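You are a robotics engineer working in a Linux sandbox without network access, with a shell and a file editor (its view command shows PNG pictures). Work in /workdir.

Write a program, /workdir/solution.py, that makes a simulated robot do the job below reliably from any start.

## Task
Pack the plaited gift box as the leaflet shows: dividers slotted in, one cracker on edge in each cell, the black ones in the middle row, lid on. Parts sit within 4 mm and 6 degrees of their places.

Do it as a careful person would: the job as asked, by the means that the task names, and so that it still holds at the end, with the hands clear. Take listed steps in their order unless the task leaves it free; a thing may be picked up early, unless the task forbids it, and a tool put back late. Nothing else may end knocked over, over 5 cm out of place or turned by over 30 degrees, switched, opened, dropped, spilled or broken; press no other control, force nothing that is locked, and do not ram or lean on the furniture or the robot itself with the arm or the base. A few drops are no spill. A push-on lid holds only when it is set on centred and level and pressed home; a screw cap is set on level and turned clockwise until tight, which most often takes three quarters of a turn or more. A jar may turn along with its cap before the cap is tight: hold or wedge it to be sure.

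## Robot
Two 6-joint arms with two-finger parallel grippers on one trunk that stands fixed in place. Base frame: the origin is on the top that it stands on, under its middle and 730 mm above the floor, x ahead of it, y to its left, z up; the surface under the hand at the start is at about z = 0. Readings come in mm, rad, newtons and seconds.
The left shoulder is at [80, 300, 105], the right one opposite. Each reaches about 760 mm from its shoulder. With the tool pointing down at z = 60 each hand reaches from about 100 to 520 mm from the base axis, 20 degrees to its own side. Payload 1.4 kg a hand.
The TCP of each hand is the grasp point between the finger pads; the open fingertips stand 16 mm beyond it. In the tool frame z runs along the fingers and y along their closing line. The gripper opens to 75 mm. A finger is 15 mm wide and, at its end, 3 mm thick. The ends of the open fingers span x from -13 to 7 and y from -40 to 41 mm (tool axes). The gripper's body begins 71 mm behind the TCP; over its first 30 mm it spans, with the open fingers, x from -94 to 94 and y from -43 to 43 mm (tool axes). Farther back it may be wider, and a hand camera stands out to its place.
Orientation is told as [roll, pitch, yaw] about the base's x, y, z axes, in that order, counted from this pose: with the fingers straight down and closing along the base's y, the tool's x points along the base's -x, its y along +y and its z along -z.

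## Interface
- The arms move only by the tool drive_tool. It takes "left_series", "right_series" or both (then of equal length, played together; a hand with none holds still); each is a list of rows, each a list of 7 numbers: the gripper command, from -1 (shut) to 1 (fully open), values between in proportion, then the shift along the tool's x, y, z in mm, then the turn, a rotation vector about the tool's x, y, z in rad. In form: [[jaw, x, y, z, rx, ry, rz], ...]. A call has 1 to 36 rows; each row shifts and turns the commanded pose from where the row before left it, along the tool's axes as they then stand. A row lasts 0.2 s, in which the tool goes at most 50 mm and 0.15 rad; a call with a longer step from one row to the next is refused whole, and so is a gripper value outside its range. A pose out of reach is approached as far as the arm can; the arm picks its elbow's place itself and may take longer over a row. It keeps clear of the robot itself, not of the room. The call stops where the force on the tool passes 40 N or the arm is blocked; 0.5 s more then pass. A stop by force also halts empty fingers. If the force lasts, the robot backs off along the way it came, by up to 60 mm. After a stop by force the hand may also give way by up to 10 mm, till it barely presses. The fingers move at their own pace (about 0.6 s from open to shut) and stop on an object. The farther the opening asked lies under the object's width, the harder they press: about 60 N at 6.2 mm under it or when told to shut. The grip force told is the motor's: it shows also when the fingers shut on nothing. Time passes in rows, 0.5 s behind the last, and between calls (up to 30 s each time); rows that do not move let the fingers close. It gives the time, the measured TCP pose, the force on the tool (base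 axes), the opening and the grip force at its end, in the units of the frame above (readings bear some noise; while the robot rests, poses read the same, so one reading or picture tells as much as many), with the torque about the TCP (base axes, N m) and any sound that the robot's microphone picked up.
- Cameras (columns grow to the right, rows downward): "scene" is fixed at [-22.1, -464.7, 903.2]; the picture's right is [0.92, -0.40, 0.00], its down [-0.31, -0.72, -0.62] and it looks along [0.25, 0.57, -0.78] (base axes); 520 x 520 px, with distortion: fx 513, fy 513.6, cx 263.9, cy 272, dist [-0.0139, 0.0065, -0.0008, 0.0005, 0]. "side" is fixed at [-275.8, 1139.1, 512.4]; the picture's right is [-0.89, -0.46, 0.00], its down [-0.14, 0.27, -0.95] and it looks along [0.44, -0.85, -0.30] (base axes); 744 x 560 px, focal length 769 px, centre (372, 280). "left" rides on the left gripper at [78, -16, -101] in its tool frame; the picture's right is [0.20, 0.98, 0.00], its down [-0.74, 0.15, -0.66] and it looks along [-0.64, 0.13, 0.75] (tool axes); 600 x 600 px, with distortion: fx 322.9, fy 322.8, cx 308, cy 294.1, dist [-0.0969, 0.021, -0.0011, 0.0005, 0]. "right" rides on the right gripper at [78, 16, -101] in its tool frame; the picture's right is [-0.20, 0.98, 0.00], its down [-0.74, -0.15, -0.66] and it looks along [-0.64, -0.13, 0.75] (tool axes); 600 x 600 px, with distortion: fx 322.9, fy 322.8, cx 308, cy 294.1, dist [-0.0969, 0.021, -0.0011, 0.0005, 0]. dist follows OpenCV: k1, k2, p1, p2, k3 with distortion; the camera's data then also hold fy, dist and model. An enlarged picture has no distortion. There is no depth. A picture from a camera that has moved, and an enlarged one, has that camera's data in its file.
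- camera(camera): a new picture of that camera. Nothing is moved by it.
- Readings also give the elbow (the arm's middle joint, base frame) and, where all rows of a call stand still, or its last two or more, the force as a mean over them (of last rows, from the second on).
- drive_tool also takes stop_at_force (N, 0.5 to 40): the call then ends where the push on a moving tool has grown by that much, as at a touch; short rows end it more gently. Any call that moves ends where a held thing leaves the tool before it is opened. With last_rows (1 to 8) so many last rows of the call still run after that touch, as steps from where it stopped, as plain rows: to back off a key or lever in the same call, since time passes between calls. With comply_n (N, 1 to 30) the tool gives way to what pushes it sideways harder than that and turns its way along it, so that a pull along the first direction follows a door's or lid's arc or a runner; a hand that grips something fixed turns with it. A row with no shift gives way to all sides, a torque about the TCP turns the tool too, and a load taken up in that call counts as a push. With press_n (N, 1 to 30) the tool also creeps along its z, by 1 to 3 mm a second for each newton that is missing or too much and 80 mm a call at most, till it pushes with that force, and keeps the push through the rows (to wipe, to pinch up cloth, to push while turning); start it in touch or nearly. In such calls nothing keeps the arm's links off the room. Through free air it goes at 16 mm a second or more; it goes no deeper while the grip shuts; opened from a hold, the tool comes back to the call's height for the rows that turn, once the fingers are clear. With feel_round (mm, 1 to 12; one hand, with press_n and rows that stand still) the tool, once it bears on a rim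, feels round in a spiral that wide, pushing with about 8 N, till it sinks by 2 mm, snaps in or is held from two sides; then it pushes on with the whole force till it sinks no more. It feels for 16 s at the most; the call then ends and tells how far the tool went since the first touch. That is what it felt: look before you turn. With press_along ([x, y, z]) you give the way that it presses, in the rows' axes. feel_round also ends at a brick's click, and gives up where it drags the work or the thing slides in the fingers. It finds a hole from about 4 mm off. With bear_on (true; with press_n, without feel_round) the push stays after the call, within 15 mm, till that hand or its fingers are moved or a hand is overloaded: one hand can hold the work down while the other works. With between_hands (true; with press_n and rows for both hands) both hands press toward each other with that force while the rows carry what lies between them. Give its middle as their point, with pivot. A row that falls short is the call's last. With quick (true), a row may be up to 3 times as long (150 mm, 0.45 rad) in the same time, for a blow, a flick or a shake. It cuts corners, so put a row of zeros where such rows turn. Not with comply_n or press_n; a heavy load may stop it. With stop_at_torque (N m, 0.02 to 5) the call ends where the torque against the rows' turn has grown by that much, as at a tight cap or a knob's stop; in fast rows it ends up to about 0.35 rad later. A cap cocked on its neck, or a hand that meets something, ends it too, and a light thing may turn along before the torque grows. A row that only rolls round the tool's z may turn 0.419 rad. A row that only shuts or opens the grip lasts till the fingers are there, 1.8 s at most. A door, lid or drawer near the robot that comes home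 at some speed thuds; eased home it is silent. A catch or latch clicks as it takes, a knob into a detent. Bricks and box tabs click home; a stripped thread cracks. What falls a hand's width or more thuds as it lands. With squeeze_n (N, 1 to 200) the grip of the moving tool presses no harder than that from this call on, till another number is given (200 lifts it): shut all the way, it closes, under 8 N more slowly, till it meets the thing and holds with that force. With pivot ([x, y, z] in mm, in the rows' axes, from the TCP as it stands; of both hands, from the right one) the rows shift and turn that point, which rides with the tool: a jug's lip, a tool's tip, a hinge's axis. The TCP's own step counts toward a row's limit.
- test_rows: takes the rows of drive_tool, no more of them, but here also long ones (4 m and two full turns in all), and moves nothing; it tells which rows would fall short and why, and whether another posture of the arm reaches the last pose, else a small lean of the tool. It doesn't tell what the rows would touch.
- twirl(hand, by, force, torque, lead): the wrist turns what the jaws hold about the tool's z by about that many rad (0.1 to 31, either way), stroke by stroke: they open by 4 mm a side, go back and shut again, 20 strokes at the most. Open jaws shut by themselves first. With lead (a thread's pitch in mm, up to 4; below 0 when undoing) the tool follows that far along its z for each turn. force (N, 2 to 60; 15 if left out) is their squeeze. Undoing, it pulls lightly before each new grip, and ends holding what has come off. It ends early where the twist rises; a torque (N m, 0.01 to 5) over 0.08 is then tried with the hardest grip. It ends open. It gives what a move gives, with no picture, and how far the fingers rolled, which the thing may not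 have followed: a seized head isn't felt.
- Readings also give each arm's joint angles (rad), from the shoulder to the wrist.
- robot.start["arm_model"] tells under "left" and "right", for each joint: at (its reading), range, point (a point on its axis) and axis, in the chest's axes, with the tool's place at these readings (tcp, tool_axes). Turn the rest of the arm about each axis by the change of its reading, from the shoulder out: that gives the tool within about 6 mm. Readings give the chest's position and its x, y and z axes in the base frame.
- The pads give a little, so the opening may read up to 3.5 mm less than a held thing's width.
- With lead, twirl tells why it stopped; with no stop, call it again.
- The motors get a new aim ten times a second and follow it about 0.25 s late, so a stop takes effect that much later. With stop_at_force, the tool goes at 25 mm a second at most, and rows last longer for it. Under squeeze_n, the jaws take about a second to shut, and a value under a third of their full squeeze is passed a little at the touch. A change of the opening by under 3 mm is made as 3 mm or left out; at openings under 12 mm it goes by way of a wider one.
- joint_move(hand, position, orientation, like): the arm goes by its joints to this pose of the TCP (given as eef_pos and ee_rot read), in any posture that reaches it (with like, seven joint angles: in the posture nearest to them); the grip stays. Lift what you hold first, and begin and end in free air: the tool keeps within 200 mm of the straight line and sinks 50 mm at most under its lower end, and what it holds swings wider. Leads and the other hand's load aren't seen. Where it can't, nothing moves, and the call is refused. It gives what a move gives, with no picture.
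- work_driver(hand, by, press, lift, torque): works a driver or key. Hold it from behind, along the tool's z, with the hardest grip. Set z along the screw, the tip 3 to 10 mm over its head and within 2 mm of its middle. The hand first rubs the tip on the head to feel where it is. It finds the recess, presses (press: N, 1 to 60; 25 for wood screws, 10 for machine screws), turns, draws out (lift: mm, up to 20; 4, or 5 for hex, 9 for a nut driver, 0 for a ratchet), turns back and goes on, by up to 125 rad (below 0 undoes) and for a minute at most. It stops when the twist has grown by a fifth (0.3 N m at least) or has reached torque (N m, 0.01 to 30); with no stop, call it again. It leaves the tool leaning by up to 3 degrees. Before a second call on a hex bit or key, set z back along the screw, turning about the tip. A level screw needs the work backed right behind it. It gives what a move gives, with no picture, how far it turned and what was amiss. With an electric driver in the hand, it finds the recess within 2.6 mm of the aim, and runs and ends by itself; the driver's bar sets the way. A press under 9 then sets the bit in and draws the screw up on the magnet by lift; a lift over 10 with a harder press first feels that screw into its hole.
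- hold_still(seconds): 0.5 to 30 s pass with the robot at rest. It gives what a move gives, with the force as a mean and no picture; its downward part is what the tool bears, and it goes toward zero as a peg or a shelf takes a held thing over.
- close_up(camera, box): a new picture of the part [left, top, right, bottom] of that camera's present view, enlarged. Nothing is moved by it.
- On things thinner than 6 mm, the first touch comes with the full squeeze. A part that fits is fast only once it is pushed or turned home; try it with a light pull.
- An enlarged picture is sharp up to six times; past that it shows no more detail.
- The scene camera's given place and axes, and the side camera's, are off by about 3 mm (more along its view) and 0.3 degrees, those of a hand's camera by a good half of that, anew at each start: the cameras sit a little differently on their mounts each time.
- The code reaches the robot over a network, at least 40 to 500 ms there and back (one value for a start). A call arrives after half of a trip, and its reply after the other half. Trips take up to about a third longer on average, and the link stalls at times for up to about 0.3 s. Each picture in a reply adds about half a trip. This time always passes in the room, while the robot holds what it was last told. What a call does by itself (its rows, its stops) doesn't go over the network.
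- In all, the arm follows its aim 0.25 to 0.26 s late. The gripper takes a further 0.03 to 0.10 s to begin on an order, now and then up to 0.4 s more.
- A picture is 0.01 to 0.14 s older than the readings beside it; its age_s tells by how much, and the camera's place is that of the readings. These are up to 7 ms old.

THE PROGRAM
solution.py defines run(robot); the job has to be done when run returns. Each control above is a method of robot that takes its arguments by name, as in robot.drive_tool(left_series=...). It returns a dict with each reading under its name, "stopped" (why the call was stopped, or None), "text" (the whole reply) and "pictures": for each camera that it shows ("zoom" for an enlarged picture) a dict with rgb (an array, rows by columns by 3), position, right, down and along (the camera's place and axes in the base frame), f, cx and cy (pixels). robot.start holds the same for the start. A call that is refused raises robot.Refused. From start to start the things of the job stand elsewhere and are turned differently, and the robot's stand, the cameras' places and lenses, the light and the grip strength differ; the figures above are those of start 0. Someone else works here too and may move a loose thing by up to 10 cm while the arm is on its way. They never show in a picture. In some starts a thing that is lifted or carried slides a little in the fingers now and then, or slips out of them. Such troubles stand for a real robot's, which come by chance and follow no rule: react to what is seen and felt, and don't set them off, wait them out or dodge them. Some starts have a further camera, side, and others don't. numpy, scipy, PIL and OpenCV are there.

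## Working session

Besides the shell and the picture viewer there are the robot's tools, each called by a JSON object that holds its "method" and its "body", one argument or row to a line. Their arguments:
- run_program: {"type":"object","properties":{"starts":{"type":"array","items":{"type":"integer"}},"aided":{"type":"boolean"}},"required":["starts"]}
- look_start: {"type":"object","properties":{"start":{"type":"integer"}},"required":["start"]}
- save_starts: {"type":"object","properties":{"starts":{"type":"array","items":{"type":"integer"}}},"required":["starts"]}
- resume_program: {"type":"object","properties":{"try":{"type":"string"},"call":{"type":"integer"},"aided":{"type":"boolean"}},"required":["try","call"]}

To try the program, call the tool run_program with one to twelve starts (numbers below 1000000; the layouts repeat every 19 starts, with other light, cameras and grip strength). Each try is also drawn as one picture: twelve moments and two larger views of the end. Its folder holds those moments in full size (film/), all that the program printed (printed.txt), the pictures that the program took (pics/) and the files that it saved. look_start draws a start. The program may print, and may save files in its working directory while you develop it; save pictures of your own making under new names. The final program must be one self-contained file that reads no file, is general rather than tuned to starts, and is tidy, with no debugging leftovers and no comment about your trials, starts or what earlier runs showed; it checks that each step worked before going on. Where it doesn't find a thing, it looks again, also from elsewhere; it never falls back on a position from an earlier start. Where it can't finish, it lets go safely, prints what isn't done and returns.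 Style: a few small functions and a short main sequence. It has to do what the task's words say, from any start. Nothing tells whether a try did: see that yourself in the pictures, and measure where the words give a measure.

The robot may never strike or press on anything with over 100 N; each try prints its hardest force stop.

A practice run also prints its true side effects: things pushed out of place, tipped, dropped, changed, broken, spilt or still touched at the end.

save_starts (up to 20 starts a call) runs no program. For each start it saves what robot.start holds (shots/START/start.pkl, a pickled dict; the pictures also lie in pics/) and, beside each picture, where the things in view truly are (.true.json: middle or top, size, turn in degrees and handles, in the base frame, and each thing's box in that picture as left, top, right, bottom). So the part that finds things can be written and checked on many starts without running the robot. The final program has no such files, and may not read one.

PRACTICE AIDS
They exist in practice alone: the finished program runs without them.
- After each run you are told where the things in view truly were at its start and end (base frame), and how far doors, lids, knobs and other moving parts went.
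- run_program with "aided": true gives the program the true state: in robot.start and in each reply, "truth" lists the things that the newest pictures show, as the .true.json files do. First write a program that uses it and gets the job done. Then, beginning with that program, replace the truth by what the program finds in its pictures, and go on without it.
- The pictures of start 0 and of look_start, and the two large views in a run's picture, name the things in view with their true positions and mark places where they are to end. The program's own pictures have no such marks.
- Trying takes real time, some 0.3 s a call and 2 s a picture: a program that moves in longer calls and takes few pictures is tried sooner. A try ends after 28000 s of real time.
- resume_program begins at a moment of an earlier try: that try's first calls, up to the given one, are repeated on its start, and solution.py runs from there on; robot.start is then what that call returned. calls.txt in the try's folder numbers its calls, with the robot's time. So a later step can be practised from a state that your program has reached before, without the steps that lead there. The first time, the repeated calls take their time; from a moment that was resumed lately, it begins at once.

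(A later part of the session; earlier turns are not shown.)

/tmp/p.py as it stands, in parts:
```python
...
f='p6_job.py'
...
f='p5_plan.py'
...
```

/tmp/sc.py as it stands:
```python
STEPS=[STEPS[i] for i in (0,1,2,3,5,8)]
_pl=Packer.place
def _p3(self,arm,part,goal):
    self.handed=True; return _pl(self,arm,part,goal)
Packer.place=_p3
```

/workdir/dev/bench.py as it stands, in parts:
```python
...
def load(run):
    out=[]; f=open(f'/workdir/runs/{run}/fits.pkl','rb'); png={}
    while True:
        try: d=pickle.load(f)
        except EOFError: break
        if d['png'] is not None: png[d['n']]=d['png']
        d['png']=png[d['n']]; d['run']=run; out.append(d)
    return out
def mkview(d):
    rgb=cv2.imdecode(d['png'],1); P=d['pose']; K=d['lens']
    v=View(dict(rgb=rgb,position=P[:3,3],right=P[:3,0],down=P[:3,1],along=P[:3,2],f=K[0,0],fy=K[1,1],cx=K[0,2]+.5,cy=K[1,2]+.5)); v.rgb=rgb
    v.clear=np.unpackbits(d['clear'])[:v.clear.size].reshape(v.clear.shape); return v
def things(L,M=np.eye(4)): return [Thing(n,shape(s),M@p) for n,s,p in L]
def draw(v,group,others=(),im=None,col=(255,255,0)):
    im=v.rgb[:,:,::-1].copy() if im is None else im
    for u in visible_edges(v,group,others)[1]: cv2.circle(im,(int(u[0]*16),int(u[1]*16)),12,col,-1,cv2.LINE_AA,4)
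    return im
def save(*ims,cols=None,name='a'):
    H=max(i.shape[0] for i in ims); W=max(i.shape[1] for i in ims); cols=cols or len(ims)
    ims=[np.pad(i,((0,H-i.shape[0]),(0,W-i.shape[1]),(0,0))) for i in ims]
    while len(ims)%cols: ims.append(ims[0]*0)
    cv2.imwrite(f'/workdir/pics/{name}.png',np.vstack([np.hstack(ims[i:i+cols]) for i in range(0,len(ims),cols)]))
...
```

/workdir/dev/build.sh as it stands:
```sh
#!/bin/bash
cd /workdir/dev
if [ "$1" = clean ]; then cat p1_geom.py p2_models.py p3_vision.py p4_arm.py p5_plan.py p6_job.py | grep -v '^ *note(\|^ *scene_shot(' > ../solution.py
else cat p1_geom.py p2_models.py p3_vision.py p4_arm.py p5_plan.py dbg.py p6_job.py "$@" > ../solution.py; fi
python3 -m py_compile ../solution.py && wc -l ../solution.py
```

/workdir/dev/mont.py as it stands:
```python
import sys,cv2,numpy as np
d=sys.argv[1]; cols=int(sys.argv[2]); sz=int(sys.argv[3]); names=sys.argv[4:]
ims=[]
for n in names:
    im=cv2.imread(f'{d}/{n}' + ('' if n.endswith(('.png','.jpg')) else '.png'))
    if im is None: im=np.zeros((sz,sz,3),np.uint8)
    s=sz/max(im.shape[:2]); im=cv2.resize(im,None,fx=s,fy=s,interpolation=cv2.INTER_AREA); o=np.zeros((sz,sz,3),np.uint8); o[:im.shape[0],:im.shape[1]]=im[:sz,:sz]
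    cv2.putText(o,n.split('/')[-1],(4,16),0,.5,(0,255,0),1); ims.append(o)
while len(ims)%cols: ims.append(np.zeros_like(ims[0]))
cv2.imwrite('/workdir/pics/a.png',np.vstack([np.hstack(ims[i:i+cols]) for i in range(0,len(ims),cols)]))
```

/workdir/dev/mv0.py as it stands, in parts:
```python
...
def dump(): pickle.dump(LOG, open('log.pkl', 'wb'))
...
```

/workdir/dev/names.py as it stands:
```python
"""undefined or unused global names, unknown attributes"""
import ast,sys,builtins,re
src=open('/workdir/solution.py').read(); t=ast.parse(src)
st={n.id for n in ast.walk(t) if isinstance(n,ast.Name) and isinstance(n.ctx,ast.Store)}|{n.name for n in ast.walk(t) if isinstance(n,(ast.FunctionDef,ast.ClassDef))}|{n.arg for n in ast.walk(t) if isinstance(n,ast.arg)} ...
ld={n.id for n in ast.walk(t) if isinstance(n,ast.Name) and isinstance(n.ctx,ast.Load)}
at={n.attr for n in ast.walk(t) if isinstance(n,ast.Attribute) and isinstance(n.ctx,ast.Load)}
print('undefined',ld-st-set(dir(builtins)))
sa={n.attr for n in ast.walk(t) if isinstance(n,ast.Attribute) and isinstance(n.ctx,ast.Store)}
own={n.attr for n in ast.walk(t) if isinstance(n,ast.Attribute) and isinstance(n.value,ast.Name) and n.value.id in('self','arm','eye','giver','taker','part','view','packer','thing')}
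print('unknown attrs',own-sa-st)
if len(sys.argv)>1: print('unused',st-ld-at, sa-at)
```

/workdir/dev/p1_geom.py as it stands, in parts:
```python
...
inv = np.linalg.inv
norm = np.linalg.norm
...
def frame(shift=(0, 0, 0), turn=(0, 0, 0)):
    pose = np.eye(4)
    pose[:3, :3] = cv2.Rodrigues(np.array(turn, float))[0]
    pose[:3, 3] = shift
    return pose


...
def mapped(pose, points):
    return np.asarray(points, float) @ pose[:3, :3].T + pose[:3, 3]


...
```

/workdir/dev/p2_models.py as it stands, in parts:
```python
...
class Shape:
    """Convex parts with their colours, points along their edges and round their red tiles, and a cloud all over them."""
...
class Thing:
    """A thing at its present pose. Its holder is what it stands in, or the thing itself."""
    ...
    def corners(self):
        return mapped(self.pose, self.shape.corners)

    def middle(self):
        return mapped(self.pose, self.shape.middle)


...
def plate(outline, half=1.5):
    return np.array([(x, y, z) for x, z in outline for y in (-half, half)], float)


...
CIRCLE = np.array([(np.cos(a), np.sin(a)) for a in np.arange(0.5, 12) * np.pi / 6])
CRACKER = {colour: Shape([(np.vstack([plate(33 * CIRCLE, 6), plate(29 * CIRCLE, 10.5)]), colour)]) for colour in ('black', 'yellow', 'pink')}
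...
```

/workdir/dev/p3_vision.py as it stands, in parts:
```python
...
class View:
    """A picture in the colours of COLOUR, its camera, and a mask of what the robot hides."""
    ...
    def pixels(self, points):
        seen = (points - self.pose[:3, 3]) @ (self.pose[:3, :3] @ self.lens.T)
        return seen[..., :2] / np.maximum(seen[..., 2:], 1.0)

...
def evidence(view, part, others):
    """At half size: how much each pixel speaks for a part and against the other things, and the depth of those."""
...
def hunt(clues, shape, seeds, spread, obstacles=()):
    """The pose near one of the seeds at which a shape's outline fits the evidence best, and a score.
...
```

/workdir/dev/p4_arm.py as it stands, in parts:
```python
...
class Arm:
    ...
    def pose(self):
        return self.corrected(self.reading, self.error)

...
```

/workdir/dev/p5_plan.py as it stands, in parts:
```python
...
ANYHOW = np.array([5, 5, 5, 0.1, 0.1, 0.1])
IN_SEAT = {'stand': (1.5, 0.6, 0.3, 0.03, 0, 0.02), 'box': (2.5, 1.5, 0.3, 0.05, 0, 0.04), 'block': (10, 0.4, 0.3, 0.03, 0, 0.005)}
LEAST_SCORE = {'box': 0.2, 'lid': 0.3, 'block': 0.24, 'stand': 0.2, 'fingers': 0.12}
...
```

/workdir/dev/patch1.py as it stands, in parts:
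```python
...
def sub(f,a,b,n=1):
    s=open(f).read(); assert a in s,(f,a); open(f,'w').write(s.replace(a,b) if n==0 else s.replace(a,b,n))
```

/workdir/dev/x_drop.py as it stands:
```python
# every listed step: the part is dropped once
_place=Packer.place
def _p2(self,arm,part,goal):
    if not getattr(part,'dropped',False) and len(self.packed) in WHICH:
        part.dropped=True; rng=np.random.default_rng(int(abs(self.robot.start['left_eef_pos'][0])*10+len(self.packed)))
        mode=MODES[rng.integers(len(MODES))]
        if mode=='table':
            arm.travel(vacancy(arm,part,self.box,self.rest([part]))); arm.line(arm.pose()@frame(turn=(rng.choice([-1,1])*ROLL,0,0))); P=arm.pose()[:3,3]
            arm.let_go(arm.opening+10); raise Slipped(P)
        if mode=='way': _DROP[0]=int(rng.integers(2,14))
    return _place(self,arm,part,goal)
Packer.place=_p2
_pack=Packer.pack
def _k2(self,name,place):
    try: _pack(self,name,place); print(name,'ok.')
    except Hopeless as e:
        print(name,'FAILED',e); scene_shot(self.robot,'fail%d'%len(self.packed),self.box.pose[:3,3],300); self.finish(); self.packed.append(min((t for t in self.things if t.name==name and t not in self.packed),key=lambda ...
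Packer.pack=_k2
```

```bash
cd /workdir; python3 dev/mont.py runs 3 450 061_start171/h342.jpg 061_start171/h344.jpg 061_start171/h346.jpg 061_start171/h404.jpg 061_start171/h406.jpg 061_start171/h408.jpg; cat dev/bench.py; ls dev; grep -h "^      T " runs/06[01]*/log.txt | grep -o "\(black\|yellow\|pink\)(-\?[0-9]\{1,2\},-\?[0-9]\{1,2\},4[0-9])y-\?[0-9]* t[0-9]*" | sed 's/.* t//' | sort -n | uniq -c
```

```text
import pickle,sys,time,os
def lib(*files):
    g={'note':lambda *a,**k:None}
    exec(''.join(open('/workdir/dev/'+f).read() for f in files),g); return g
G=lib('p1_geom.py','p2_models.py','p3_vision.py','p4_arm.py','p5_plan.py'); globals().update({k:v for k,v in G.items() if not k.startswith('__')})
np.set_printoptions(precision=2,suppress=True,linewidth=180)
def shape(n): return CRACKER[n[1:]] if n[0]=='C' and n[1:] in CRACKER else G[n]
def load(run):
    out=[]; f=open(f'/workdir/runs/{run}/fits.pkl','rb'); png={}
    while True:
        try: d=pickle.load(f)
        except EOFError: break
        if d['png'] is not None: png[d['n']]=d['png']
        d['png']=png[d['n']]; d['run']=run; out.append(d)
    return out
def mkview(d):
    rgb=cv2.imdecode(d['png'],1); P=d['pose']; K=d['lens']
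    v=View(dict(rgb=rgb,position=P[:3,3],right=P[:3,0],down=P[:3,1],along=P[:3,2],f=K[0,0],fy=K[1,1],cx=K[0,2]+.5,cy=K[1,2]+.5)); v.rgb=rgb
    v.clear=np.unpackbits(d['clear'])[:v.clear.size].reshape(v.clear.shape); return v
def things(L,M=np.eye(4)): return [Thing(n,shape(s),M@p) for n,s,p in L]
def draw(v,group,others=(),im=None,col=(255,255,0)):
    im=v.rgb[:,:,::-1].copy() if im is None else im
    for u in visible_edges(v,group,others)[1]: cv2.circle(im,(int(u[0]*16),int(u[1]*16)),12,col,-1,cv2.LINE_AA,4)
    return im
def save(*ims,cols=None,name='a'):
    H=max(i.shape[0] for i in ims); W=max(i.shape[1] for i in ims); cols=cols or len(ims)
    ims=[np.pad(i,((0,H-i.shape[0]),(0,W-i.shape[1]),(0,0))) for i in ims]
    while len(ims)%cols: ims.append(ims[0]*0)
    cv2.imwrite(f'/workdir/pics/{name}.png',np.vstack([np.hstack(ims[i:i+cols]) for i in range(0,len(ims),cols)]))
def perr(a,b):
    D=inv(b)@a; return np.r_[D[:3,3],np.degrees(turn_of(D))]
an1.py
an10.py
an11.py
an12.py
an13.py
an14.py
an2.py
an3.py
an4.py
an5.py
an6.py
an7.py
an8.py
an9.py
b1.py
b2.py
b3.py
b4.py
bench.py
brief.sh
build.sh
c4.pkl
c5.pkl
dbg.py
drops.py
ex1.py
ex2.py
ex3.py
ex4.py
ex5.py
ex6.py
exp1.py
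f1.py
f2.py
f3.py
f4.py
f5.py
f6.py
f7.py
feas.py
fing.pkl
fit0.py
fit1.py
gt.pkl
kin.py
layouts.py
models0.py
mont.py
mv0.py
names.py
o0
o1
old1
old2
p1_geom.py
p2_models.py
p3_vision.py
p4_arm.py
p5_plan.py
p6_job.py
patch1.py
ref006.pkl
rep.py
res.py
sv.py
sv2.py
t1.py
t10.py
t11.py
t12.py
t13.py
t14.py
t15.py
t16.py
t17.py
t18.py
t19.py
t2.py
t20.py
t3.py
t4.py
t5.py
t6.py
t7.py
t8.py
t9.py
t_fing.py
t_gauge.py
t_hold.py
t_loc.py
t_one.py
t_put.py
vt.py
x_collect.py
x_collect2.py
x_drop.py
x_loc.py
x_pinch.py
      2 87
      7 88
     32 89
    351 90
     32 91
      7 92
      1 93
      1 94
      1 95
      1 97
```

View /workdir/pics/a.png

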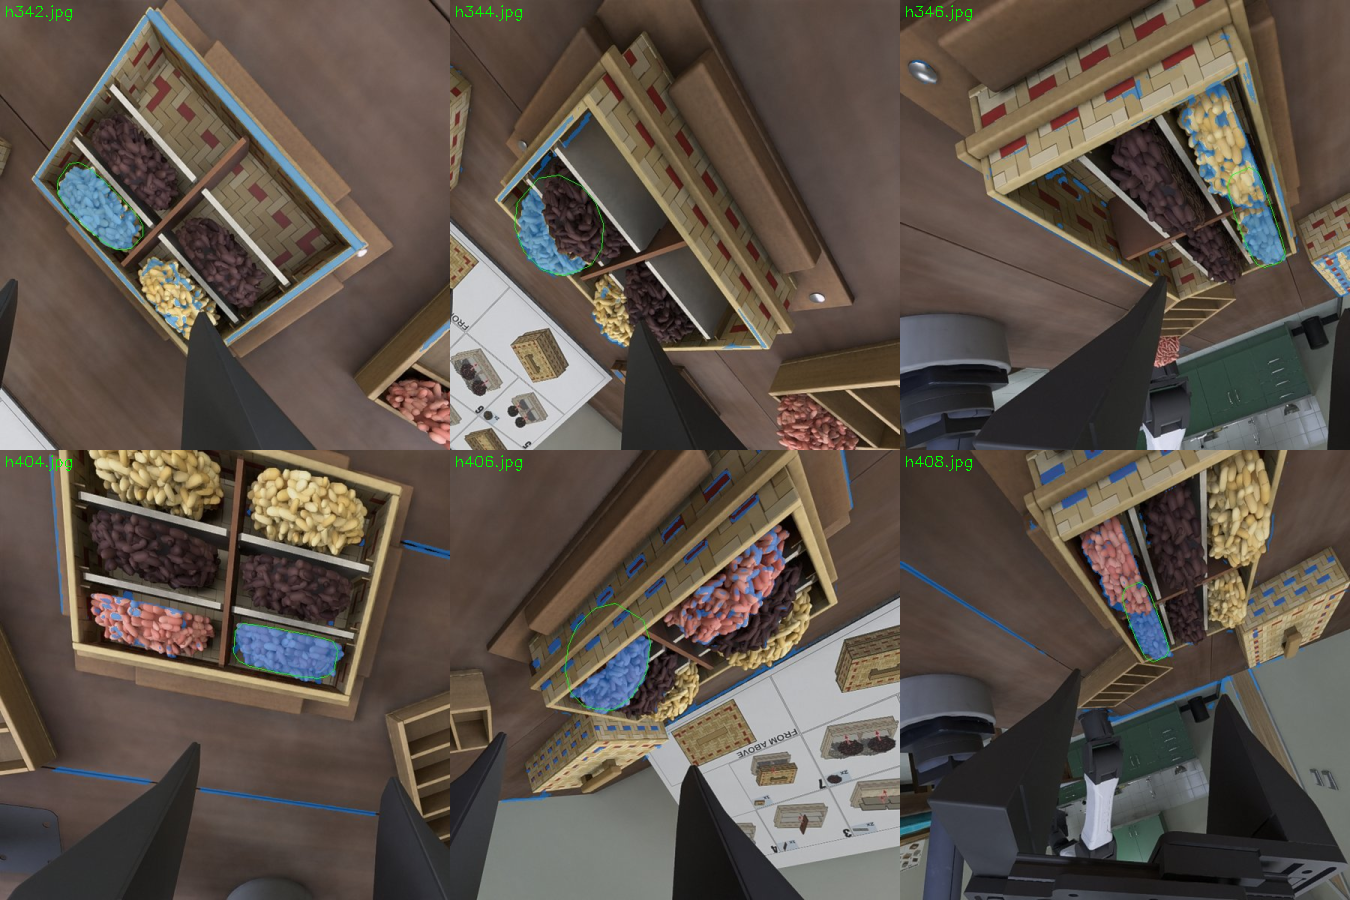

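```bash
cd /workdir/dev; cat > an15.py <<'E'
from bench import *
import glob
from multiprocessing import Pool
def one(f):
    out=[]; h=open(f,'rb')
    while True:
        try: d=pickle.load(h)
        except EOFError: break
        if d['name'] not in CRACKER or not d['truth'] or len(d['views'])!=3: continue
        B=[s for s in d['seen'] if s[0]=='plaited gift box'][-1]; box=d['box']; est=d['part'][2][:3,3]
        off=(np.array(B[1])-box[:3,3])*(1,1,0); T=min(d['truth'],key=lambda t:norm(t['centre']-off-est))
        tb=(T['centre']-off-box[:3,3])@box[:3,:3]
        g=np.array([40.25*np.sign(tb[0]),{'black':0,'yellow':35,'pink':-35}[d['name']],43])
        if norm(tb-g)>9: continue
        others=things(d['others']); part=Thing(d['name'],CRACKER[d['name']],box@frame(g))
        clues=[evidence(mkview(v),part,others) for v in d['views']]
        r=dict(run=f.split('/')[-2],name=d['name'],g=g,true=tb-g,old=mapped(inv(box),est)-g,eyes=[mapped(inv(box),c[0].pose[:3,3])-g for c in clues],n=[v['n'] for v in d['views']])
        for key,cl,sp in [('A',clues,(2.5,1.5,.3,.05,0,.04)),('B',clues,(2.5,1.5,.3,0.001,0,.04)),('v0',clues[:1],(2.5,1.5,.001,0.001,0,.02)),('v1',clues[1:2],(2.5,1.5,.001,0.001,0,.02)),('v2',clues[2:],(2.5,1.5,.001,0.001,0,.02)),('C',clues,(2.5,1.5,.001,0.001,0,.01))]:
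            p,s=hunt(cl,part.shape,[box@frame(g)],np.diag(sp)); r[key]=mapped(inv(box),p[:3,3])-g; r[key+'s']=s
        out.append(r)
    return out
if __name__=='__main__':
    F=sorted(sum([glob.glob('/workdir/runs/%s*/finds.pkl'%a) for a in sys.argv[1:]],[]))
    R=sum(Pool(2).map(one,F,1),[]); pickle.dump(R,open('/tmp/R15.pkl','wb'))
    A=lambda k:np.array([r[k] for r in R]); rms=lambda a:(a**2).mean(0)**.5
    print(len(R),'true',rms(A('true')))
    for k in ('old','A','B','C','v0','v1','v2'): e=A(k)-A('true'); print(k,rms(e),np.percentile(abs(e),95,axis=0),e.mean(0))
E
time OMP_NUM_THREADS=1 PYTHONPATH=.:$PYTHONPATH python3 an15.py 060 061
```

```text
151 true [1.7  1.32 0.51]
old [1.25 1.59 1.19] [2.32 3.28 1.97] [-0.19  0.9  -0.48]
A [1.2  1.42 0.61] [2.26 2.94 1.29] [-0.16  0.89 -0.3 ]
B [1.2  1.18 0.66] [2.14 2.48 1.35] [-0.17  0.47 -0.37]
C [1.23 1.2  0.51] [2.29 2.56 1.  ] [-0.09  0.45 -0.26]
v0 [1.51 1.41 0.51] [2.62 3.22 1.  ] [-0.24  0.5  -0.26]
v1 [3.06 2.13 0.51] [6.67 3.97 1.  ] [-0.65  0.45 -0.26]
v2 [3.09 2.27 0.51] [6.67 4.88 1.  ] [-0.36  0.57 -0.26]
real	2m14.106s
user	4m10.416s
sys	0m10.073s
```

```bash
cd /workdir/dev; cat > /tmp/a.py <<'E'
import pickle,numpy as np
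np.set_printoptions(precision=2,suppress=True,linewidth=180,sign=' ',floatmode='fixed')
R=pickle.load(open('/tmp/R15.pkl','rb'))
for n in ('black','yellow','pink'):
  for sx in (-1,1):
    Q=[r for r in R if r['name']==n and r['g'][0]*sx>0]
    print(n,sx,len(Q),'true',np.mean([r['true'][:2] for r in Q],0),np.std([r['true'][:2] for r in Q],0),*[('%s m%s s%s'%(k,e.mean(0),e.std(0))) for k in ('old','C','v0') for e in [np.array([(r[k]-r['true'])[:2] for r in Q])]])
import collections
by=collections.defaultdict(list)
for r in R: by[r['run']].append((r['C']-r['true'])[:2])
print('within-run sd',np.sqrt(sum(((np.array(v)-np.mean(v,0))**2).sum(0) for v in by.values())/(len(R)-len(by))))
for r in sorted(R,key=lambda r:-np.linalg.norm((r['C']-r['true'])[:2]))[:12]: print(r['run'],r['name'],r['n'],r['true'][:2],r['C'][:2],r['v0'][:2],r['eyes'][0].round())
E
python3 /tmp/a.py
```

```text
black -1 25 true [-0.07 -0.24] [ 1.16  1.24] old m[-0.71  0.58] s[ 0.84  0.78] C m[-0.49  0.41] s[ 1.01  0.68] v0 m[-0.28  0.37] s[ 1.39  0.50]
black 1 23 true [-0.21 -0.48] [ 1.30  1.04] old m[-0.77  1.02] s[ 0.85  1.14] C m[-0.53  0.31] s[ 1.21  0.59] v0 m[-0.82  0.40] s[ 1.25  0.83]
yellow -1 30 true [-0.06  0.27] [ 2.11  1.62] old m[-0.16  1.23] s[ 1.44  1.62] C m[-0.40  0.91] s[ 1.05  1.13] v0 m[-0.59  0.95] s[ 1.73  1.54]
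yellow 1 27 true [ 0.20 -0.83] [ 1.93  1.20] old m[ 0.45  1.31] s[ 1.42  1.39] C m[ 0.44  0.55] s[ 1.28  1.47] v0 m[-0.27  0.94] s[ 1.27  1.79]
pink -1 22 true [ 0.32 -0.01] [ 1.39  0.82] old m[-0.16  0.47] s[ 0.96  1.28] C m[ 0.02  0.08] s[ 1.08  1.23] v0 m[ 0.16 -0.09] s[ 1.02  1.23]
pink 1 24 true [-0.70 -0.37] [ 1.68  1.23] old m[ 0.12  0.61] s[ 1.13  1.14] C m[ 0.47  0.27] s[ 1.25  1.02] v0 m[ 0.44  0.23] s[ 1.71  1.06]
within-run sd [ 1.19  0.98]
060_start154 yellow [205, 207, 209] [ 0.52  0.27] [ 4.81 -1.64] [ 0.53 -0.70] [  17.00    2.00  246.00]
061_start177 pink [264, 266, 268] [ 0.14  0.13] [-0.80 -3.95] [ 0.86 -3.63] [-55.00 -70.00 227.00]
060_start156 pink [425, 427, 429] [-3.27  0.98] [ 0.76  1.65] [ 1.02  1.59] [  11.00    7.00  248.00]
061_start187 pink [262, 264, 266] [-1.20 -0.94] [-0.09 -4.42] [ 0.98 -4.72] [ 44.00 -77.00 235.00]
061_start174 yellow [181, 183, 185] [-0.92 -1.21] [ 0.12  2.25] [ 0.15  1.90] [ 38.00 -84.00 229.00]
060_start160 yellow [231, 233, 235] [ 2.99 -0.29] [ 2.22  2.87] [ 1.78  2.58] [ -2.00  27.00 247.00]
061_start177 black [170, 172, 174] [ 0.75 -1.13] [-2.39 -1.61] [-2.89 -1.43] [  5.00 -16.00 248.00]
061_start171 yellow [194, 196, 198] [-2.67  0.09] [-3.02  3.23] [-3.64  3.76] [ 39.00 -81.00 231.00]
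061_start175 yellow [215, 217, 219] [-1.18  0.92] [-1.95 -1.93] [-0.82 -4.23] [ 36.00 -95.00 225.00]
060_start154 yellow [263, 265, 267] [ 1.53 -1.72] [ 4.26 -2.56] [ 0.22 -1.58] [ 17.00  -2.00 246.00]
060_start158 pink [260, 262, 264] [ 1.38 -1.14] [ 0.28 -3.77] [ 0.63 -4.27] [-59.00 -75.00 222.00]
060_start156 pink [471, 473, 475] [-4.27 -4.02] [-2.24 -2.17] [-2.26 -2.59] [  18.00   14.00  245.00]
```

```bash
cd /workdir/dev; cat > an16.py <<'E'
from bench import *
R=pickle.load(open('/tmp/R15.pkl','rb')); ims=[]
key=sys.argv[1]
for r in sorted(R,key=lambda r:-norm((r[key]-r['true'])[:2]))[:int(sys.argv[2])]:
    h=open('/workdir/runs/%s/finds.pkl'%r['run'],'rb')
    while True:
        d=pickle.load(h)
        if d['views'][0]['n']==r['n'][0]: break
    v=mkview(d['views'][0]); box=d['box']; others=things(d['others'])
    im=draw(v,[t for t in others if t.name in('box','long','short')],others)
    for k,c in (('true',(0,255,0)),(key,(0,0,255))):
        p=Thing(d['name'],CRACKER[d['name']],box@frame(r['g']+r[k])); cv2.polylines(im,[cv2.convexHull(v.pixels(p.corners()).astype(np.int32))],True,c,1)
    u=v.pixels(p.middle()).astype(int); im=np.pad(im,((170,170),(170,170),(0,0)))[u[1]:u[1]+340,u[0]:u[0]+340]
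    ims.append(im); print(r['run'],r['n'],v.rgb.shape)
save(*ims,cols=4)
E
PYTHONPATH=.:$PYTHONPATH python3 an16.py v0 12
```

```text
061_start187 [168, 170, 172] (600, 600, 3)
061_start175 [215, 217, 219] (600, 600, 3)
060_start152 [232, 234, 236] (600, 600, 3)
060_start153 [380, 382, 384] (600, 600, 3)
061_start187 [262, 264, 266] (600, 600, 3)
060_start156 [425, 427, 429] (600, 600, 3)
060_start160 [173, 175, 177] (600, 600, 3)
061_start177 [295, 297, 299] (600, 600, 3)
061_start177 [264, 266, 268] (600, 600, 3)
061_start171 [194, 196, 198] (600, 600, 3)
060_start158 [98, 100, 102] (600, 600, 3)
061_start177 [170, 172, 174] (600, 600, 3)
```

View /workdir/pics/a.png

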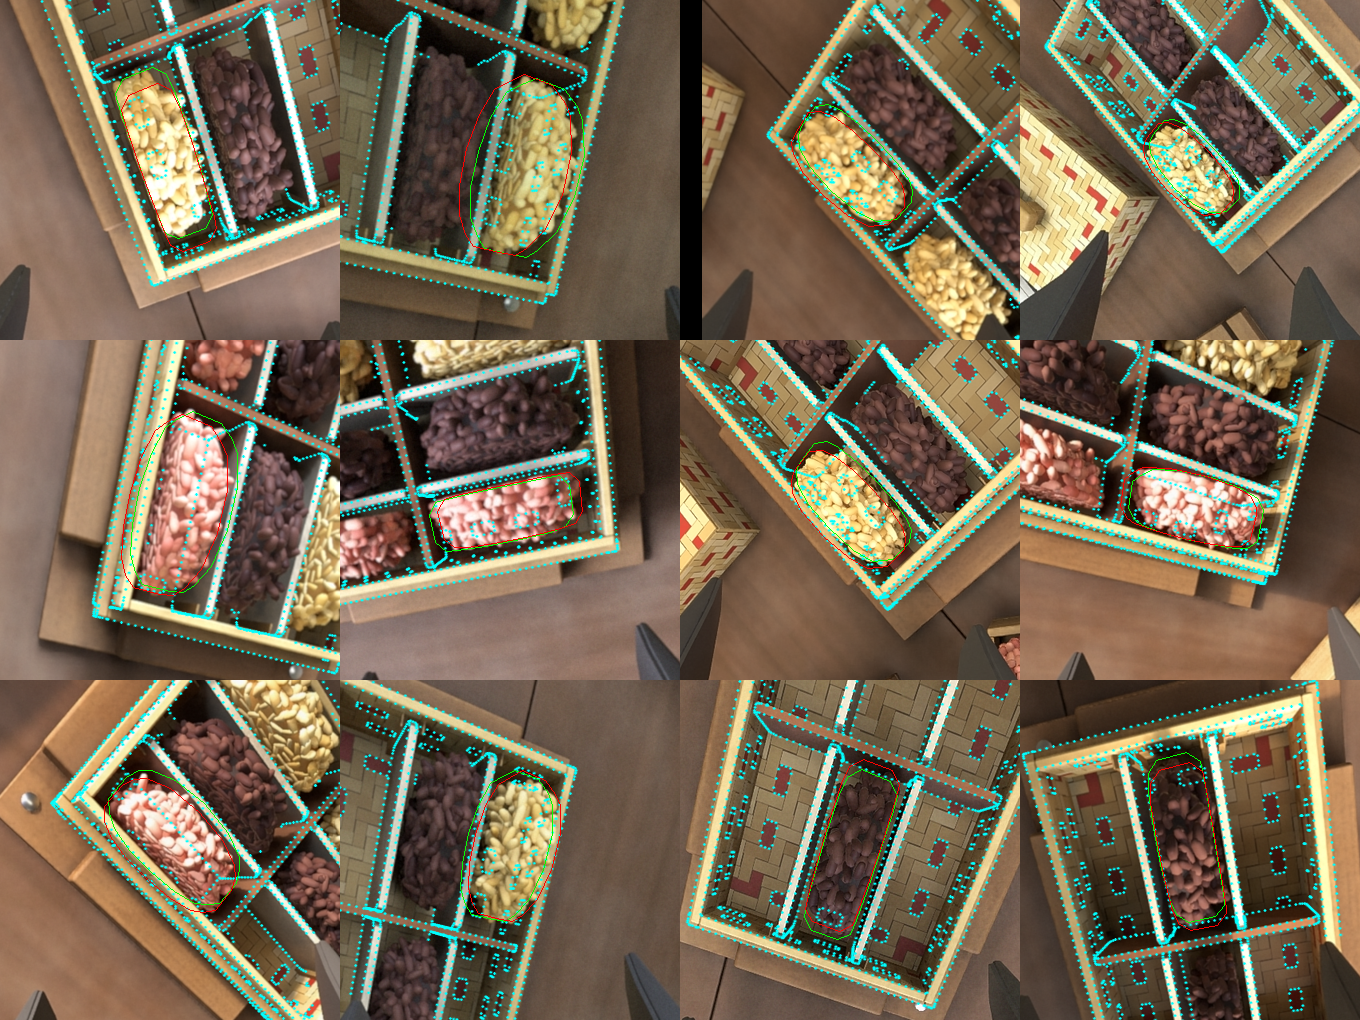

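```bash
cd /workdir/dev; cat > an17.py <<'E'
from bench import *
import glob
from multiprocessing import Pool
def cache(f):
    out=[]; h=open(f,'rb')
    while True:
        try: d=pickle.load(h)
        except EOFError: break
        if d['name'] not in CRACKER or not d['truth'] or len(d['views'])!=3: continue
        B=[s for s in d['seen'] if s[0]=='plaited gift box'][-1]; box=d['box']; est=d['part'][2][:3,3]
        off=(np.array(B[1])-box[:3,3])*(1,1,0); T=min(d['truth'],key=lambda t:norm(t['centre']-off-est))
        tb=(T['centre']-off-box[:3,3])@box[:3,:3]
        g=np.array([40.25*np.sign(tb[0]),{'black':0,'yellow':35,'pink':-35}[d['name']],43])
        if norm(tb-g)>9: continue
        others=things(d['others']); part=Thing(d['name'],CRACKER[d['name']],box@frame(g))
        clues=[evidence(mkview(v),part,others) for v in d['views']]
        out.append(dict(run=f.split('/')[-2],name=d['name'],g=g,true=tb-g,box=box,n=[v['n'] for v in d['views']],clues=[(v.pose,v.lens,np.float16(c)) for v,c in clues]))
    return out
def cv(P,K):
    v=View.__new__(View); v.pose=P; v.lens=K; return v
def cracker(r,r2,h1,h2): return Shape([(np.vstack([plate(r*CIRCLE,h1),plate(r2*CIRCLE,h2)]),'pink')])
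def one(a):
    i,(dims,sp,views,blur)=a; r=R[i]
    cl=[(cv(P,K),np.float32(c)) for P,K,c in r['clues']][:views]
    if blur:
        for _,c in cl: c[...,0]=cv2.GaussianBlur(c[...,0].copy(),(0,0),blur)
    p,s=hunt(cl,cracker(*dims),[r['box']@frame(r['g'])],np.diag(sp)); return np.r_[mapped(inv(r['box']),p[:3,3])-r['g'],s]
if not os.path.exists('/tmp/C17.pkl'):
    F=sorted(glob.glob('/workdir/runs/06[01]*/finds.pkl')); pickle.dump(sum(Pool(2).map(cache,F,1),[]),open('/tmp/C17.pkl','wb'))
R=pickle.load(open('/tmp/C17.pkl','rb')); T=np.array([r['true'] for r in R]); N=np.array([r['name'] for r in R])
UP=(2.5,1.5,.3,.001,0,.02)
if __name__=='__main__':
  for var in eval(sys.argv[1]):
    E=np.array(Pool(2).map(one,[(i,var) for i in range(len(R))])); e=(E[:,:3]-T)[:,:2]
    print(var[0],var[2:],'rms',(e**2).mean(0)**.5,'max',abs(e).max(0),'m',e.mean(0),'slope',[round(np.polyfit(T[:,k],E[:,k],1)[0],2) for k in(0,1)],'sc %.2f'%E[:,3].mean(),*[(e[N==n]**2).mean(0)**.5 for n in CRACKER],flush=True)
E
time OMP_NUM_THREADS=1 PYTHONPATH=.:$PYTHONPATH python3 an17.py "[(d,UP,3,0) for d in [(33,29,6,10.5),(32,28,5,9.5),(31,27,5,9),(30,27,5,8.5),(29,26,4,8),(32,30,7,9),(31,29,7,10)]]"
```

```text
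(33, 29, 6, 10.5) (3, 0) rms [1.23 1.19] max [4.14 3.89] m [-0.17  0.46] slope [np.float64(0.84), np.float64(0.96)] sc 0.41 [1.28 0.74] [1.15 1.48] [1.27 1.16]
(32, 28, 5, 9.5) (3, 0) rms [1.06 1.69] max [2.93 5.22] m [-0.06  1.15] slope [np.float64(0.83), np.float64(0.99)] sc 0.45 [0.89 1.23] [1.22 2.21] [1.02 1.31]
(31, 27, 5, 9) (3, 0) rms [1.06 1.76] max [2.97 4.61] m [0.02 1.3 ] slope [np.float64(0.84), np.float64(0.94)] sc 0.47 [1.06 1.62] [1.16 2.03] [0.93 1.52]
(30, 27, 5, 8.5) (3, 0) rms [1.33 2.01] max [3.3  5.24] m [0.2 1.5] slope [np.float64(0.84), np.float64(0.85)] sc 0.46 [1.07 1.84] [1.58 2.37] [1.21 1.66]
(29, 26, 4, 8) (3, 0) rms [2.11 2.2 ] max [5.76 5.41] m [0.7  1.78] slope [np.float64(0.82), np.float64(0.97)] sc 0.48 [1.64 2.02] [2.6  2.61] [1.85 1.8 ]
(32, 30, 7, 9) (3, 0) rms [1.21 1.62] max [2.87 4.09] m [-0.11  0.97] slope [np.float64(0.93), np.float64(0.94)] sc 0.42 [1.33 1.3 ] [1.25 2.01] [0.99 1.35]
(31, 29, 7, 10) (3, 0) rms [1.09 1.22] max [2.85 3.52] m [-0.05  0.63] slope [np.float64(0.87), np.float64(0.88)] sc 0.44 [1.02 0.88] [1.07 1.53] [1.17 1.09]
real	3m33.357s
user	6m41.573s
sys	0m17.805s
```

```bash
cd /workdir/dev; sed -i "s/round(np.polyfit(T\[:,k\],E\[:,k\],1)\[0\],2)/round(float(np.polyfit(T[:,k],E[:,k],1)[0]),2)/" an17.py; time OMP_NUM_THREADS=1 PYTHONPATH=.:$PYTHONPATH python3 an17.py "[((31.5,28,7,11),UP,3,0),((31.5,27,7,11.5),UP,3,0),((31.5,28,7,10.5),UP,3,2),((31.5,28,7,10.5),UP,3,4),((33,29,6,10.5),UP,3,4),((32,28,6,10.5),UP,3,0),((32,28,6,10.5),UP,1,3),((32,28,6,10.5),UP,3,3),((32,28,6,10.5),UP,3,6)]"
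```

```text
(31.5, 28, 7, 11) (3, 0) rms [1.53 1.19] max [4.99 5.32] m [0.32 0.55] slope [0.79, 0.89] sc 0.43 [1.12 0.71] [1.91 1.62] [1.36 0.95]
(31.5, 27, 7, 11.5) (3, 0) rms [1.31 1.1 ] max [4.79 5.  ] m [0.25 0.4 ] slope [0.9, 0.91] sc 0.43 [1.11 0.55] [1.58 1.51] [1.12 0.91]
(31.5, 28, 7, 10.5) (3, 2) rms [1.06 1.28] max [3.17 4.29] m [0.17 0.7 ] slope [0.89, 0.9] sc 0.40 [0.95 0.71] [1.23 1.78] [0.92 0.95]
(31.5, 28, 7, 10.5) (3, 4) rms [1.06 1.44] max [3.68 4.49] m [0.2  0.81] slope [0.91, 0.86] sc 0.33 [0.85 0.77] [1.27 2.04] [0.96 1.02]
(33, 29, 6, 10.5) (3, 4) rms [1.09 1.3 ] max [3.78 3.94] m [0.04 0.61] slope [0.89, 0.89] sc 0.31 [1.02 0.72] [1.22 1.77] [0.99 1.06]
(32, 28, 6, 10.5) (3, 0) rms [1.26 1.35] max [4.02 4.13] m [0.16 0.74] slope [0.89, 0.93] sc 0.44 [1.19 0.89] [1.52 1.85] [0.95 0.96]
(32, 28, 6, 10.5) (1, 3) rms [1.26 1.63] max [3.25 5.97] m [0.41 0.54] slope [0.91, 0.86] sc 0.44 [1.1  0.69] [1.5  2.43] [1.08 0.95]
(32, 28, 6, 10.5) (3, 3) rms [1.1  1.35] max [3.32 4.17] m [0.28 0.66] slope [0.9, 0.87] sc 0.36 [1.   0.73] [1.27 1.87] [0.94 1.04]
(32, 28, 6, 10.5) (3, 6) rms [1.26 1.36] max [4.73 4.45] m [0.24 0.58] slope [0.9, 0.79] sc 0.25 [1.04 0.69] [1.55 1.93] [1.03 0.99]
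real	3m38.115s
user	6m27.479s
sys	0m42.511s
```

```bash
cd /workdir; ls runs | sed 's/_.*//' | uniq -c | tail -14 | tr '\n' ' '; python3 dev/an4.py "not r['re'] and np.linalg.norm(r['true'][:2])>3.1 and np.linalg.norm(r['true'][:2])<9" 056 057 058 060 061
```

```text
      1 048       1 049       4 050       4 051       5 052       3 053       1 054       4 055       4 056       4 057       4 058       6 059      10 060      10 061 141 b l   x-1 hold [-4.5 -0.3 -2.3] err [-1.1 -0.3  2.8] te [-5.1 -0.6 -1.8] true [ 6.2  0.9] est [ 6.6  0.7 -0.3]
154 y r   x-1 hold [ 1.9  0.6  3.9] err [ 0.7 -0.6 -0.7] te [ 2.3 -0.7  1.7] true [ 3.0  0.8] est [ 1.3  1.4 -0.2]
156 p r   x+1 hold [-2.8 -1.1 -0.2] err [-0.1  0.6  1.4] te [-3.2  0.4 -0.4] true [-3.3  1.0] est [-2.4  2.4  0.4]
165 p r   x+1 hold [ 0.2  2.4  0.3] err [-0.1 -0.9 -0.4] te [-0.1 -0.0  1.4] true [-4.2 -1.9] est [-3.6 -0.9 -0.4]
167 b r   x+1 hold [-1.1 -0.4  2.8] err [-0.6  0.5 -0.5] te [-1.7  0.5  2.0] true [-3.3 -0.1] est [-3.7  2.9 -0.3]
171 y l   x+1 hold [-1.3 -1.5  0.9] err [-1.1 -0.5 -1.2] te [-2.1 -1.5  1.3] true [-3.2 -2.1] est [-1.5  1.1 -0.2]
172 b r   x+1 hold [-1.4  0.1  0.4] err [-0.8  0.9  0.8] te [-1.4  0.1  0.2] true [-3.3  1.1] est [-3.6  2.3  0.1]
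183 p l   x-1 hold [-2.2  0.5  0.7] err [-1.0 -0.0 -0.5] te [-2.2  0.5  1.0] true [-3.1  1.5] est [-4.0  1.6  0.4]
first 122 hold [ 1.5  1.0  1.7] err [ 0.6  0.5  1.2] te [ 1.4  0.6  1.6] before [ 1.5  0.8  1.8] true [ 1.6  1.0  0.6] est-true [ 1.1  1.5  0.9] >3.7: 3
re 33 hold [ 1.8  1.2  1.9] err [ 0.5  0.5  1.1] te [ 2.0  1.0  1.7] before [ 1.9  1.1  2.1] true [ 2.0  1.9  0.5] est-true [ 1.4  1.4  1.0] >3.7: 8
```

```bash
cd /workdir; python3 dev/an4.py "r['re']" 057 058 060 061 | cut -c1-150
```

```text
142 b l R x-1 hold [ 2.1 -0.4 -4.7] err [-0.7 -0.1  1.9] te [ 1.9  0.4 -0.9] true [ 1.3  0.2] est [ 1.3 -0.2 -1.4]
142 b r R x-1 hold [ 0.5  0.1  1.8] err [ 0.6  0.6 -0.3] te [-0.9  0.1  2.3] true [-3.8 -0.7] est [-3.4 -2.4 -0.3]
143 b l R x-1 hold [-3.4 -0.5  6.8] err [-0.6  0.2 -0.5] te [-4.1 -0.1  6.5] true [ 0.3  0.1] est [ 1.4  0.5 -0.3]
144 b l R x-1 hold [ 1.4  0.3  1.5] err [-0.0 -0.7  0.4] te [ 0.8  0.7  0.6] true [-3.7 -0.0] est [-3.1 -0.9 -0.2]
144 b l R x-1 hold [ 1.1 -2.1  1.1] err [-0.3  0.3  0.8] te [ 1.6 -1.3  1.2] true [ 1.3 -2.0] est [ 0.8 -1.2 -1.9]
152 y l R x-1 hold [ 0.7 -0.3  1.0] err [-0.1  0.6 -0.1] te [ 0.6 -0.2  1.1] true [ 0.6  1.4] est [-0.4  2.3  0.2]
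152 y l R x+1 hold [-1.1  1.7  0.1] err [-0.4  0.1  0.8] te [ 0.3  1.2  0.2] true [ 2.1 -1.4] est [ 2.1  2.1 -0.1]
153 y l R x-1 hold [ 0.8 -0.8  0.1] err [-0.2  0.3  2.5] te [ 1.4 -1.2  0.5] true [ 1.3 -2.0] est [ 1.7  1.3 -0.8]
154 y r R x+1 hold [-1.9  0.2  1.0] err [ 0.8  0.7  0.9] te [-1.3 -1.5  1.1] true [-0.5 -1.7] est [ 3.0 -1.6 -0.1]
154 y r R x+1 hold [-0.7 -0.2 -0.2] err [-0.3 -1.1  0.5] te [-1.1 -0.7  0.5] true [ 1.5 -1.7] est [ 1.4 -1.5 -0.4]
156 b l R x-1 hold [-1.4 -1.0  0.3] err [ 0.1  0.8  1.4] te [-1.9 -0.8 -0.4] true [-1.8 -1.0] est [-3.1 -0.5  0.2]
156 b l R x-1 hold [-0.0 -0.9  0.3] err [-0.1  1.0  2.5] te [-0.6 -0.9  0.5] true [-0.8 -1.0] est [-1.3  0.1 -0.4]
156 y l R x-1 hold [-0.5  0.3  0.2] err [ 0.0 -0.3  0.7] te [-0.8  0.3 -0.7] true [-0.7  0.0] est [-3.1  0.2  0.1]
156 y l R x-1 hold [ 1.2  0.1 -0.3] err [-0.3 -0.7  0.3] te [ 0.5 -0.2 -0.3] true [ 0.3 -1.0] est [-1.9 -0.3  0.4]
156 y r R x+1 hold [-0.3 -2.0  1.9] err [-0.2 -0.6 -0.7] te [-0.0 -2.4  2.7] true [-0.2 -5.0] est [-1.7 -3.9 -0.5]
156 y r R x+1 hold [ 0.7 -1.9  4.5] err [-0.6  0.5  1.1] te [ 0.4 -1.5  4.9] true [ 3.8 -0.0] est [ 2.1  0.9 -0.2]
156 p l R x+1 hold [-2.9 -0.2 -2.0] err [-0.1 -0.7  0.5] te [-4.1 -1.4  0.5] true [-4.3 -4.0] est [-2.7 -2.1  0.4]
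156 p l R x+1 hold [-2.8  0.6 -2.6] err [ 0.8 -0.2  0.4] te [-4.1 -0.8  0.7] true [-2.3 -2.0] est [-1.1 -0.4  0.1]
160 y l R x-1 hold [ 1.7 -0.9  0.9] err [-0.4  0.0 -0.4] te [ 1.8 -0.7  1.4] true [ 1.5 -0.7] est [-0.4  1.1 -0.3]
160 y r R x+1 hold [ 2.8 -2.8 -0.3] err [ 1.1 -0.3 -0.2] te [ 2.9 -2.0  1.2] true [ 4.0 -2.3] est [ 3.0 -1.7  0.2]
160 y r R x+1 hold [ 2.1 -0.6  0.3] err [-0.0  0.4  0.4] te [ 2.0 -0.7  0.6] true [ 2.0 -0.3] est [ 1.5  2.1 -0.2]
165 p r R x+1 hold [ 0.8  2.7 -0.2] err [ 0.1 -0.0  0.6] te [-0.3  0.1  0.4] true [-0.2  0.1] est [-0.9 -0.1 -0.0]
167 b r R x+1 hold [ 0.6 -1.3  1.1] err [-0.2 -0.4  0.3] te [ 0.9 -0.7  0.7] true [ 0.7 -3.1] est [-0.2 -0.6  0.0]
170 b r R x-1 hold [-1.7  1.1  1.4] err [ 0.4 -0.3  0.1] te [-3.2  1.4  1.9] true [ 0.3  2.1] est [-1.6  3.1 -0.8]
170 b r R x-1 hold [ 0.2 -0.7  1.8] err [ 1.1 -0.0 -0.5] te [-0.8  0.1  1.5] true [ 0.3  0.1] est [-1.0  1.2 -0.1]
170 p r R x+1 hold [ 0.9 -1.0  2.1] err [ 0.1 -0.4  1.5] te [ 0.6  0.3  0.5] true [ 0.6 -1.1] est [ 0.3 -0.2 -0.1]
171 y l R x-1 hold [-5.0 -0.4  0.1] err [-0.1  0.5  1.1] te [-4.6 -0.4 -0.1] true [-4.7 -0.9] est [-3.8 -1.2  1.9]
171 y l R x-1 hold [-1.8  1.8 -0.1] err [ 1.1  0.1  1.8] te [-1.8  2.0  0.2] true [-0.7  5.1] est [-1.0  4.7  0.6]
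171 y l R x-1 hold [-1.6  0.9 -0.1] err [ 0.3  0.0  1.8] te [-1.9 -1.0 -0.8] true [-1.7 -0.9] est [-1.4  0.9 -0.1]
172 b r R x+1 hold [-0.8  0.1  0.8] err [ 0.3 -0.3  1.0] te [-1.5 -0.6 -0.0] true [-1.3  0.1] est [-1.2  0.3 -1.7]
177 b r R x+1 hold [ 1.3 -1.6  0.3] err [-0.3  0.3  1.5] te [ 1.1 -1.4  0.5] true [ 0.7 -1.1] est [-1.9  0.4 -0.1]
183 p r R x-1 hold [ 2.7 -0.4  0.8] err [ 0.1  0.2  0.7] te [ 1.8 -0.8  1.3] true [ 1.8 -1.6] est [ 3.7 -1.1  0.1]
183 p r R x-1 hold [ 0.0 -0.2  0.2] err [-0.1  1.0  0.4] te [-0.1 -0.6  0.6] true [-0.1  0.4] est [ 1.8 -1.0  0.7]
first 122 hold [ 1.5  1.0  1.7] err [ 0.6  0.5  1.2] te [ 1.4  0.6  1.6] before [ 1.5  0.8  1.8] true [ 1.6  1.0  0.6] est-true [ 1.1  1.5  0.9] >3.7:
re 33 hold [ 1.8  1.2  1.9] err [ 0.5  0.5  1.1] te [ 2.0  1.0  1.7] before [ 1.9  1.1  2.1] true [ 2.0  1.9  0.5] est-true [ 1.4  1.4  1.0] >3.7: 8
```

```bash
cd /workdir/dev; cat > /tmp/p.py <<'E'
from patch1 import sub
sub('p5_plan.py',"'box': (2.5, 1.5, 0.3, 0.05, 0, 0.04)","'box': (2.5, 1.5, 0.3, 0.001, 0, 0.02)")
E
cat patch1.py; PYTHONPATH=. python3 /tmp/p.py
echo "STEPS=STEPS[:4]; MODES=['table']; ATTEMPTS=5; WHICH=(0,2,3); ROLL=0.35" > /tmp/sc.py; ./build.sh x_drop.py /tmp/sc.py; python3 names.py; grep -n "IN_SEAT =" ../solution.py
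```

```text
import re
def sub(f,a,b,n=1):
    s=open(f).read(); assert a in s,(f,a); open(f,'w').write(s.replace(a,b) if n==0 else s.replace(a,b,n))
1541 ../solution.py
undefined set()
unknown attrs {'args'}
804:IN_SEAT = {'stand': (1.5, 0.6, 0.3, 0.03, 0, 0.02), 'box': (2.5, 1.5, 0.3, 0.001, 0, 0.02), 'block': (10, 0.4, 0.3, 0.03, 0, 0.005)}
```

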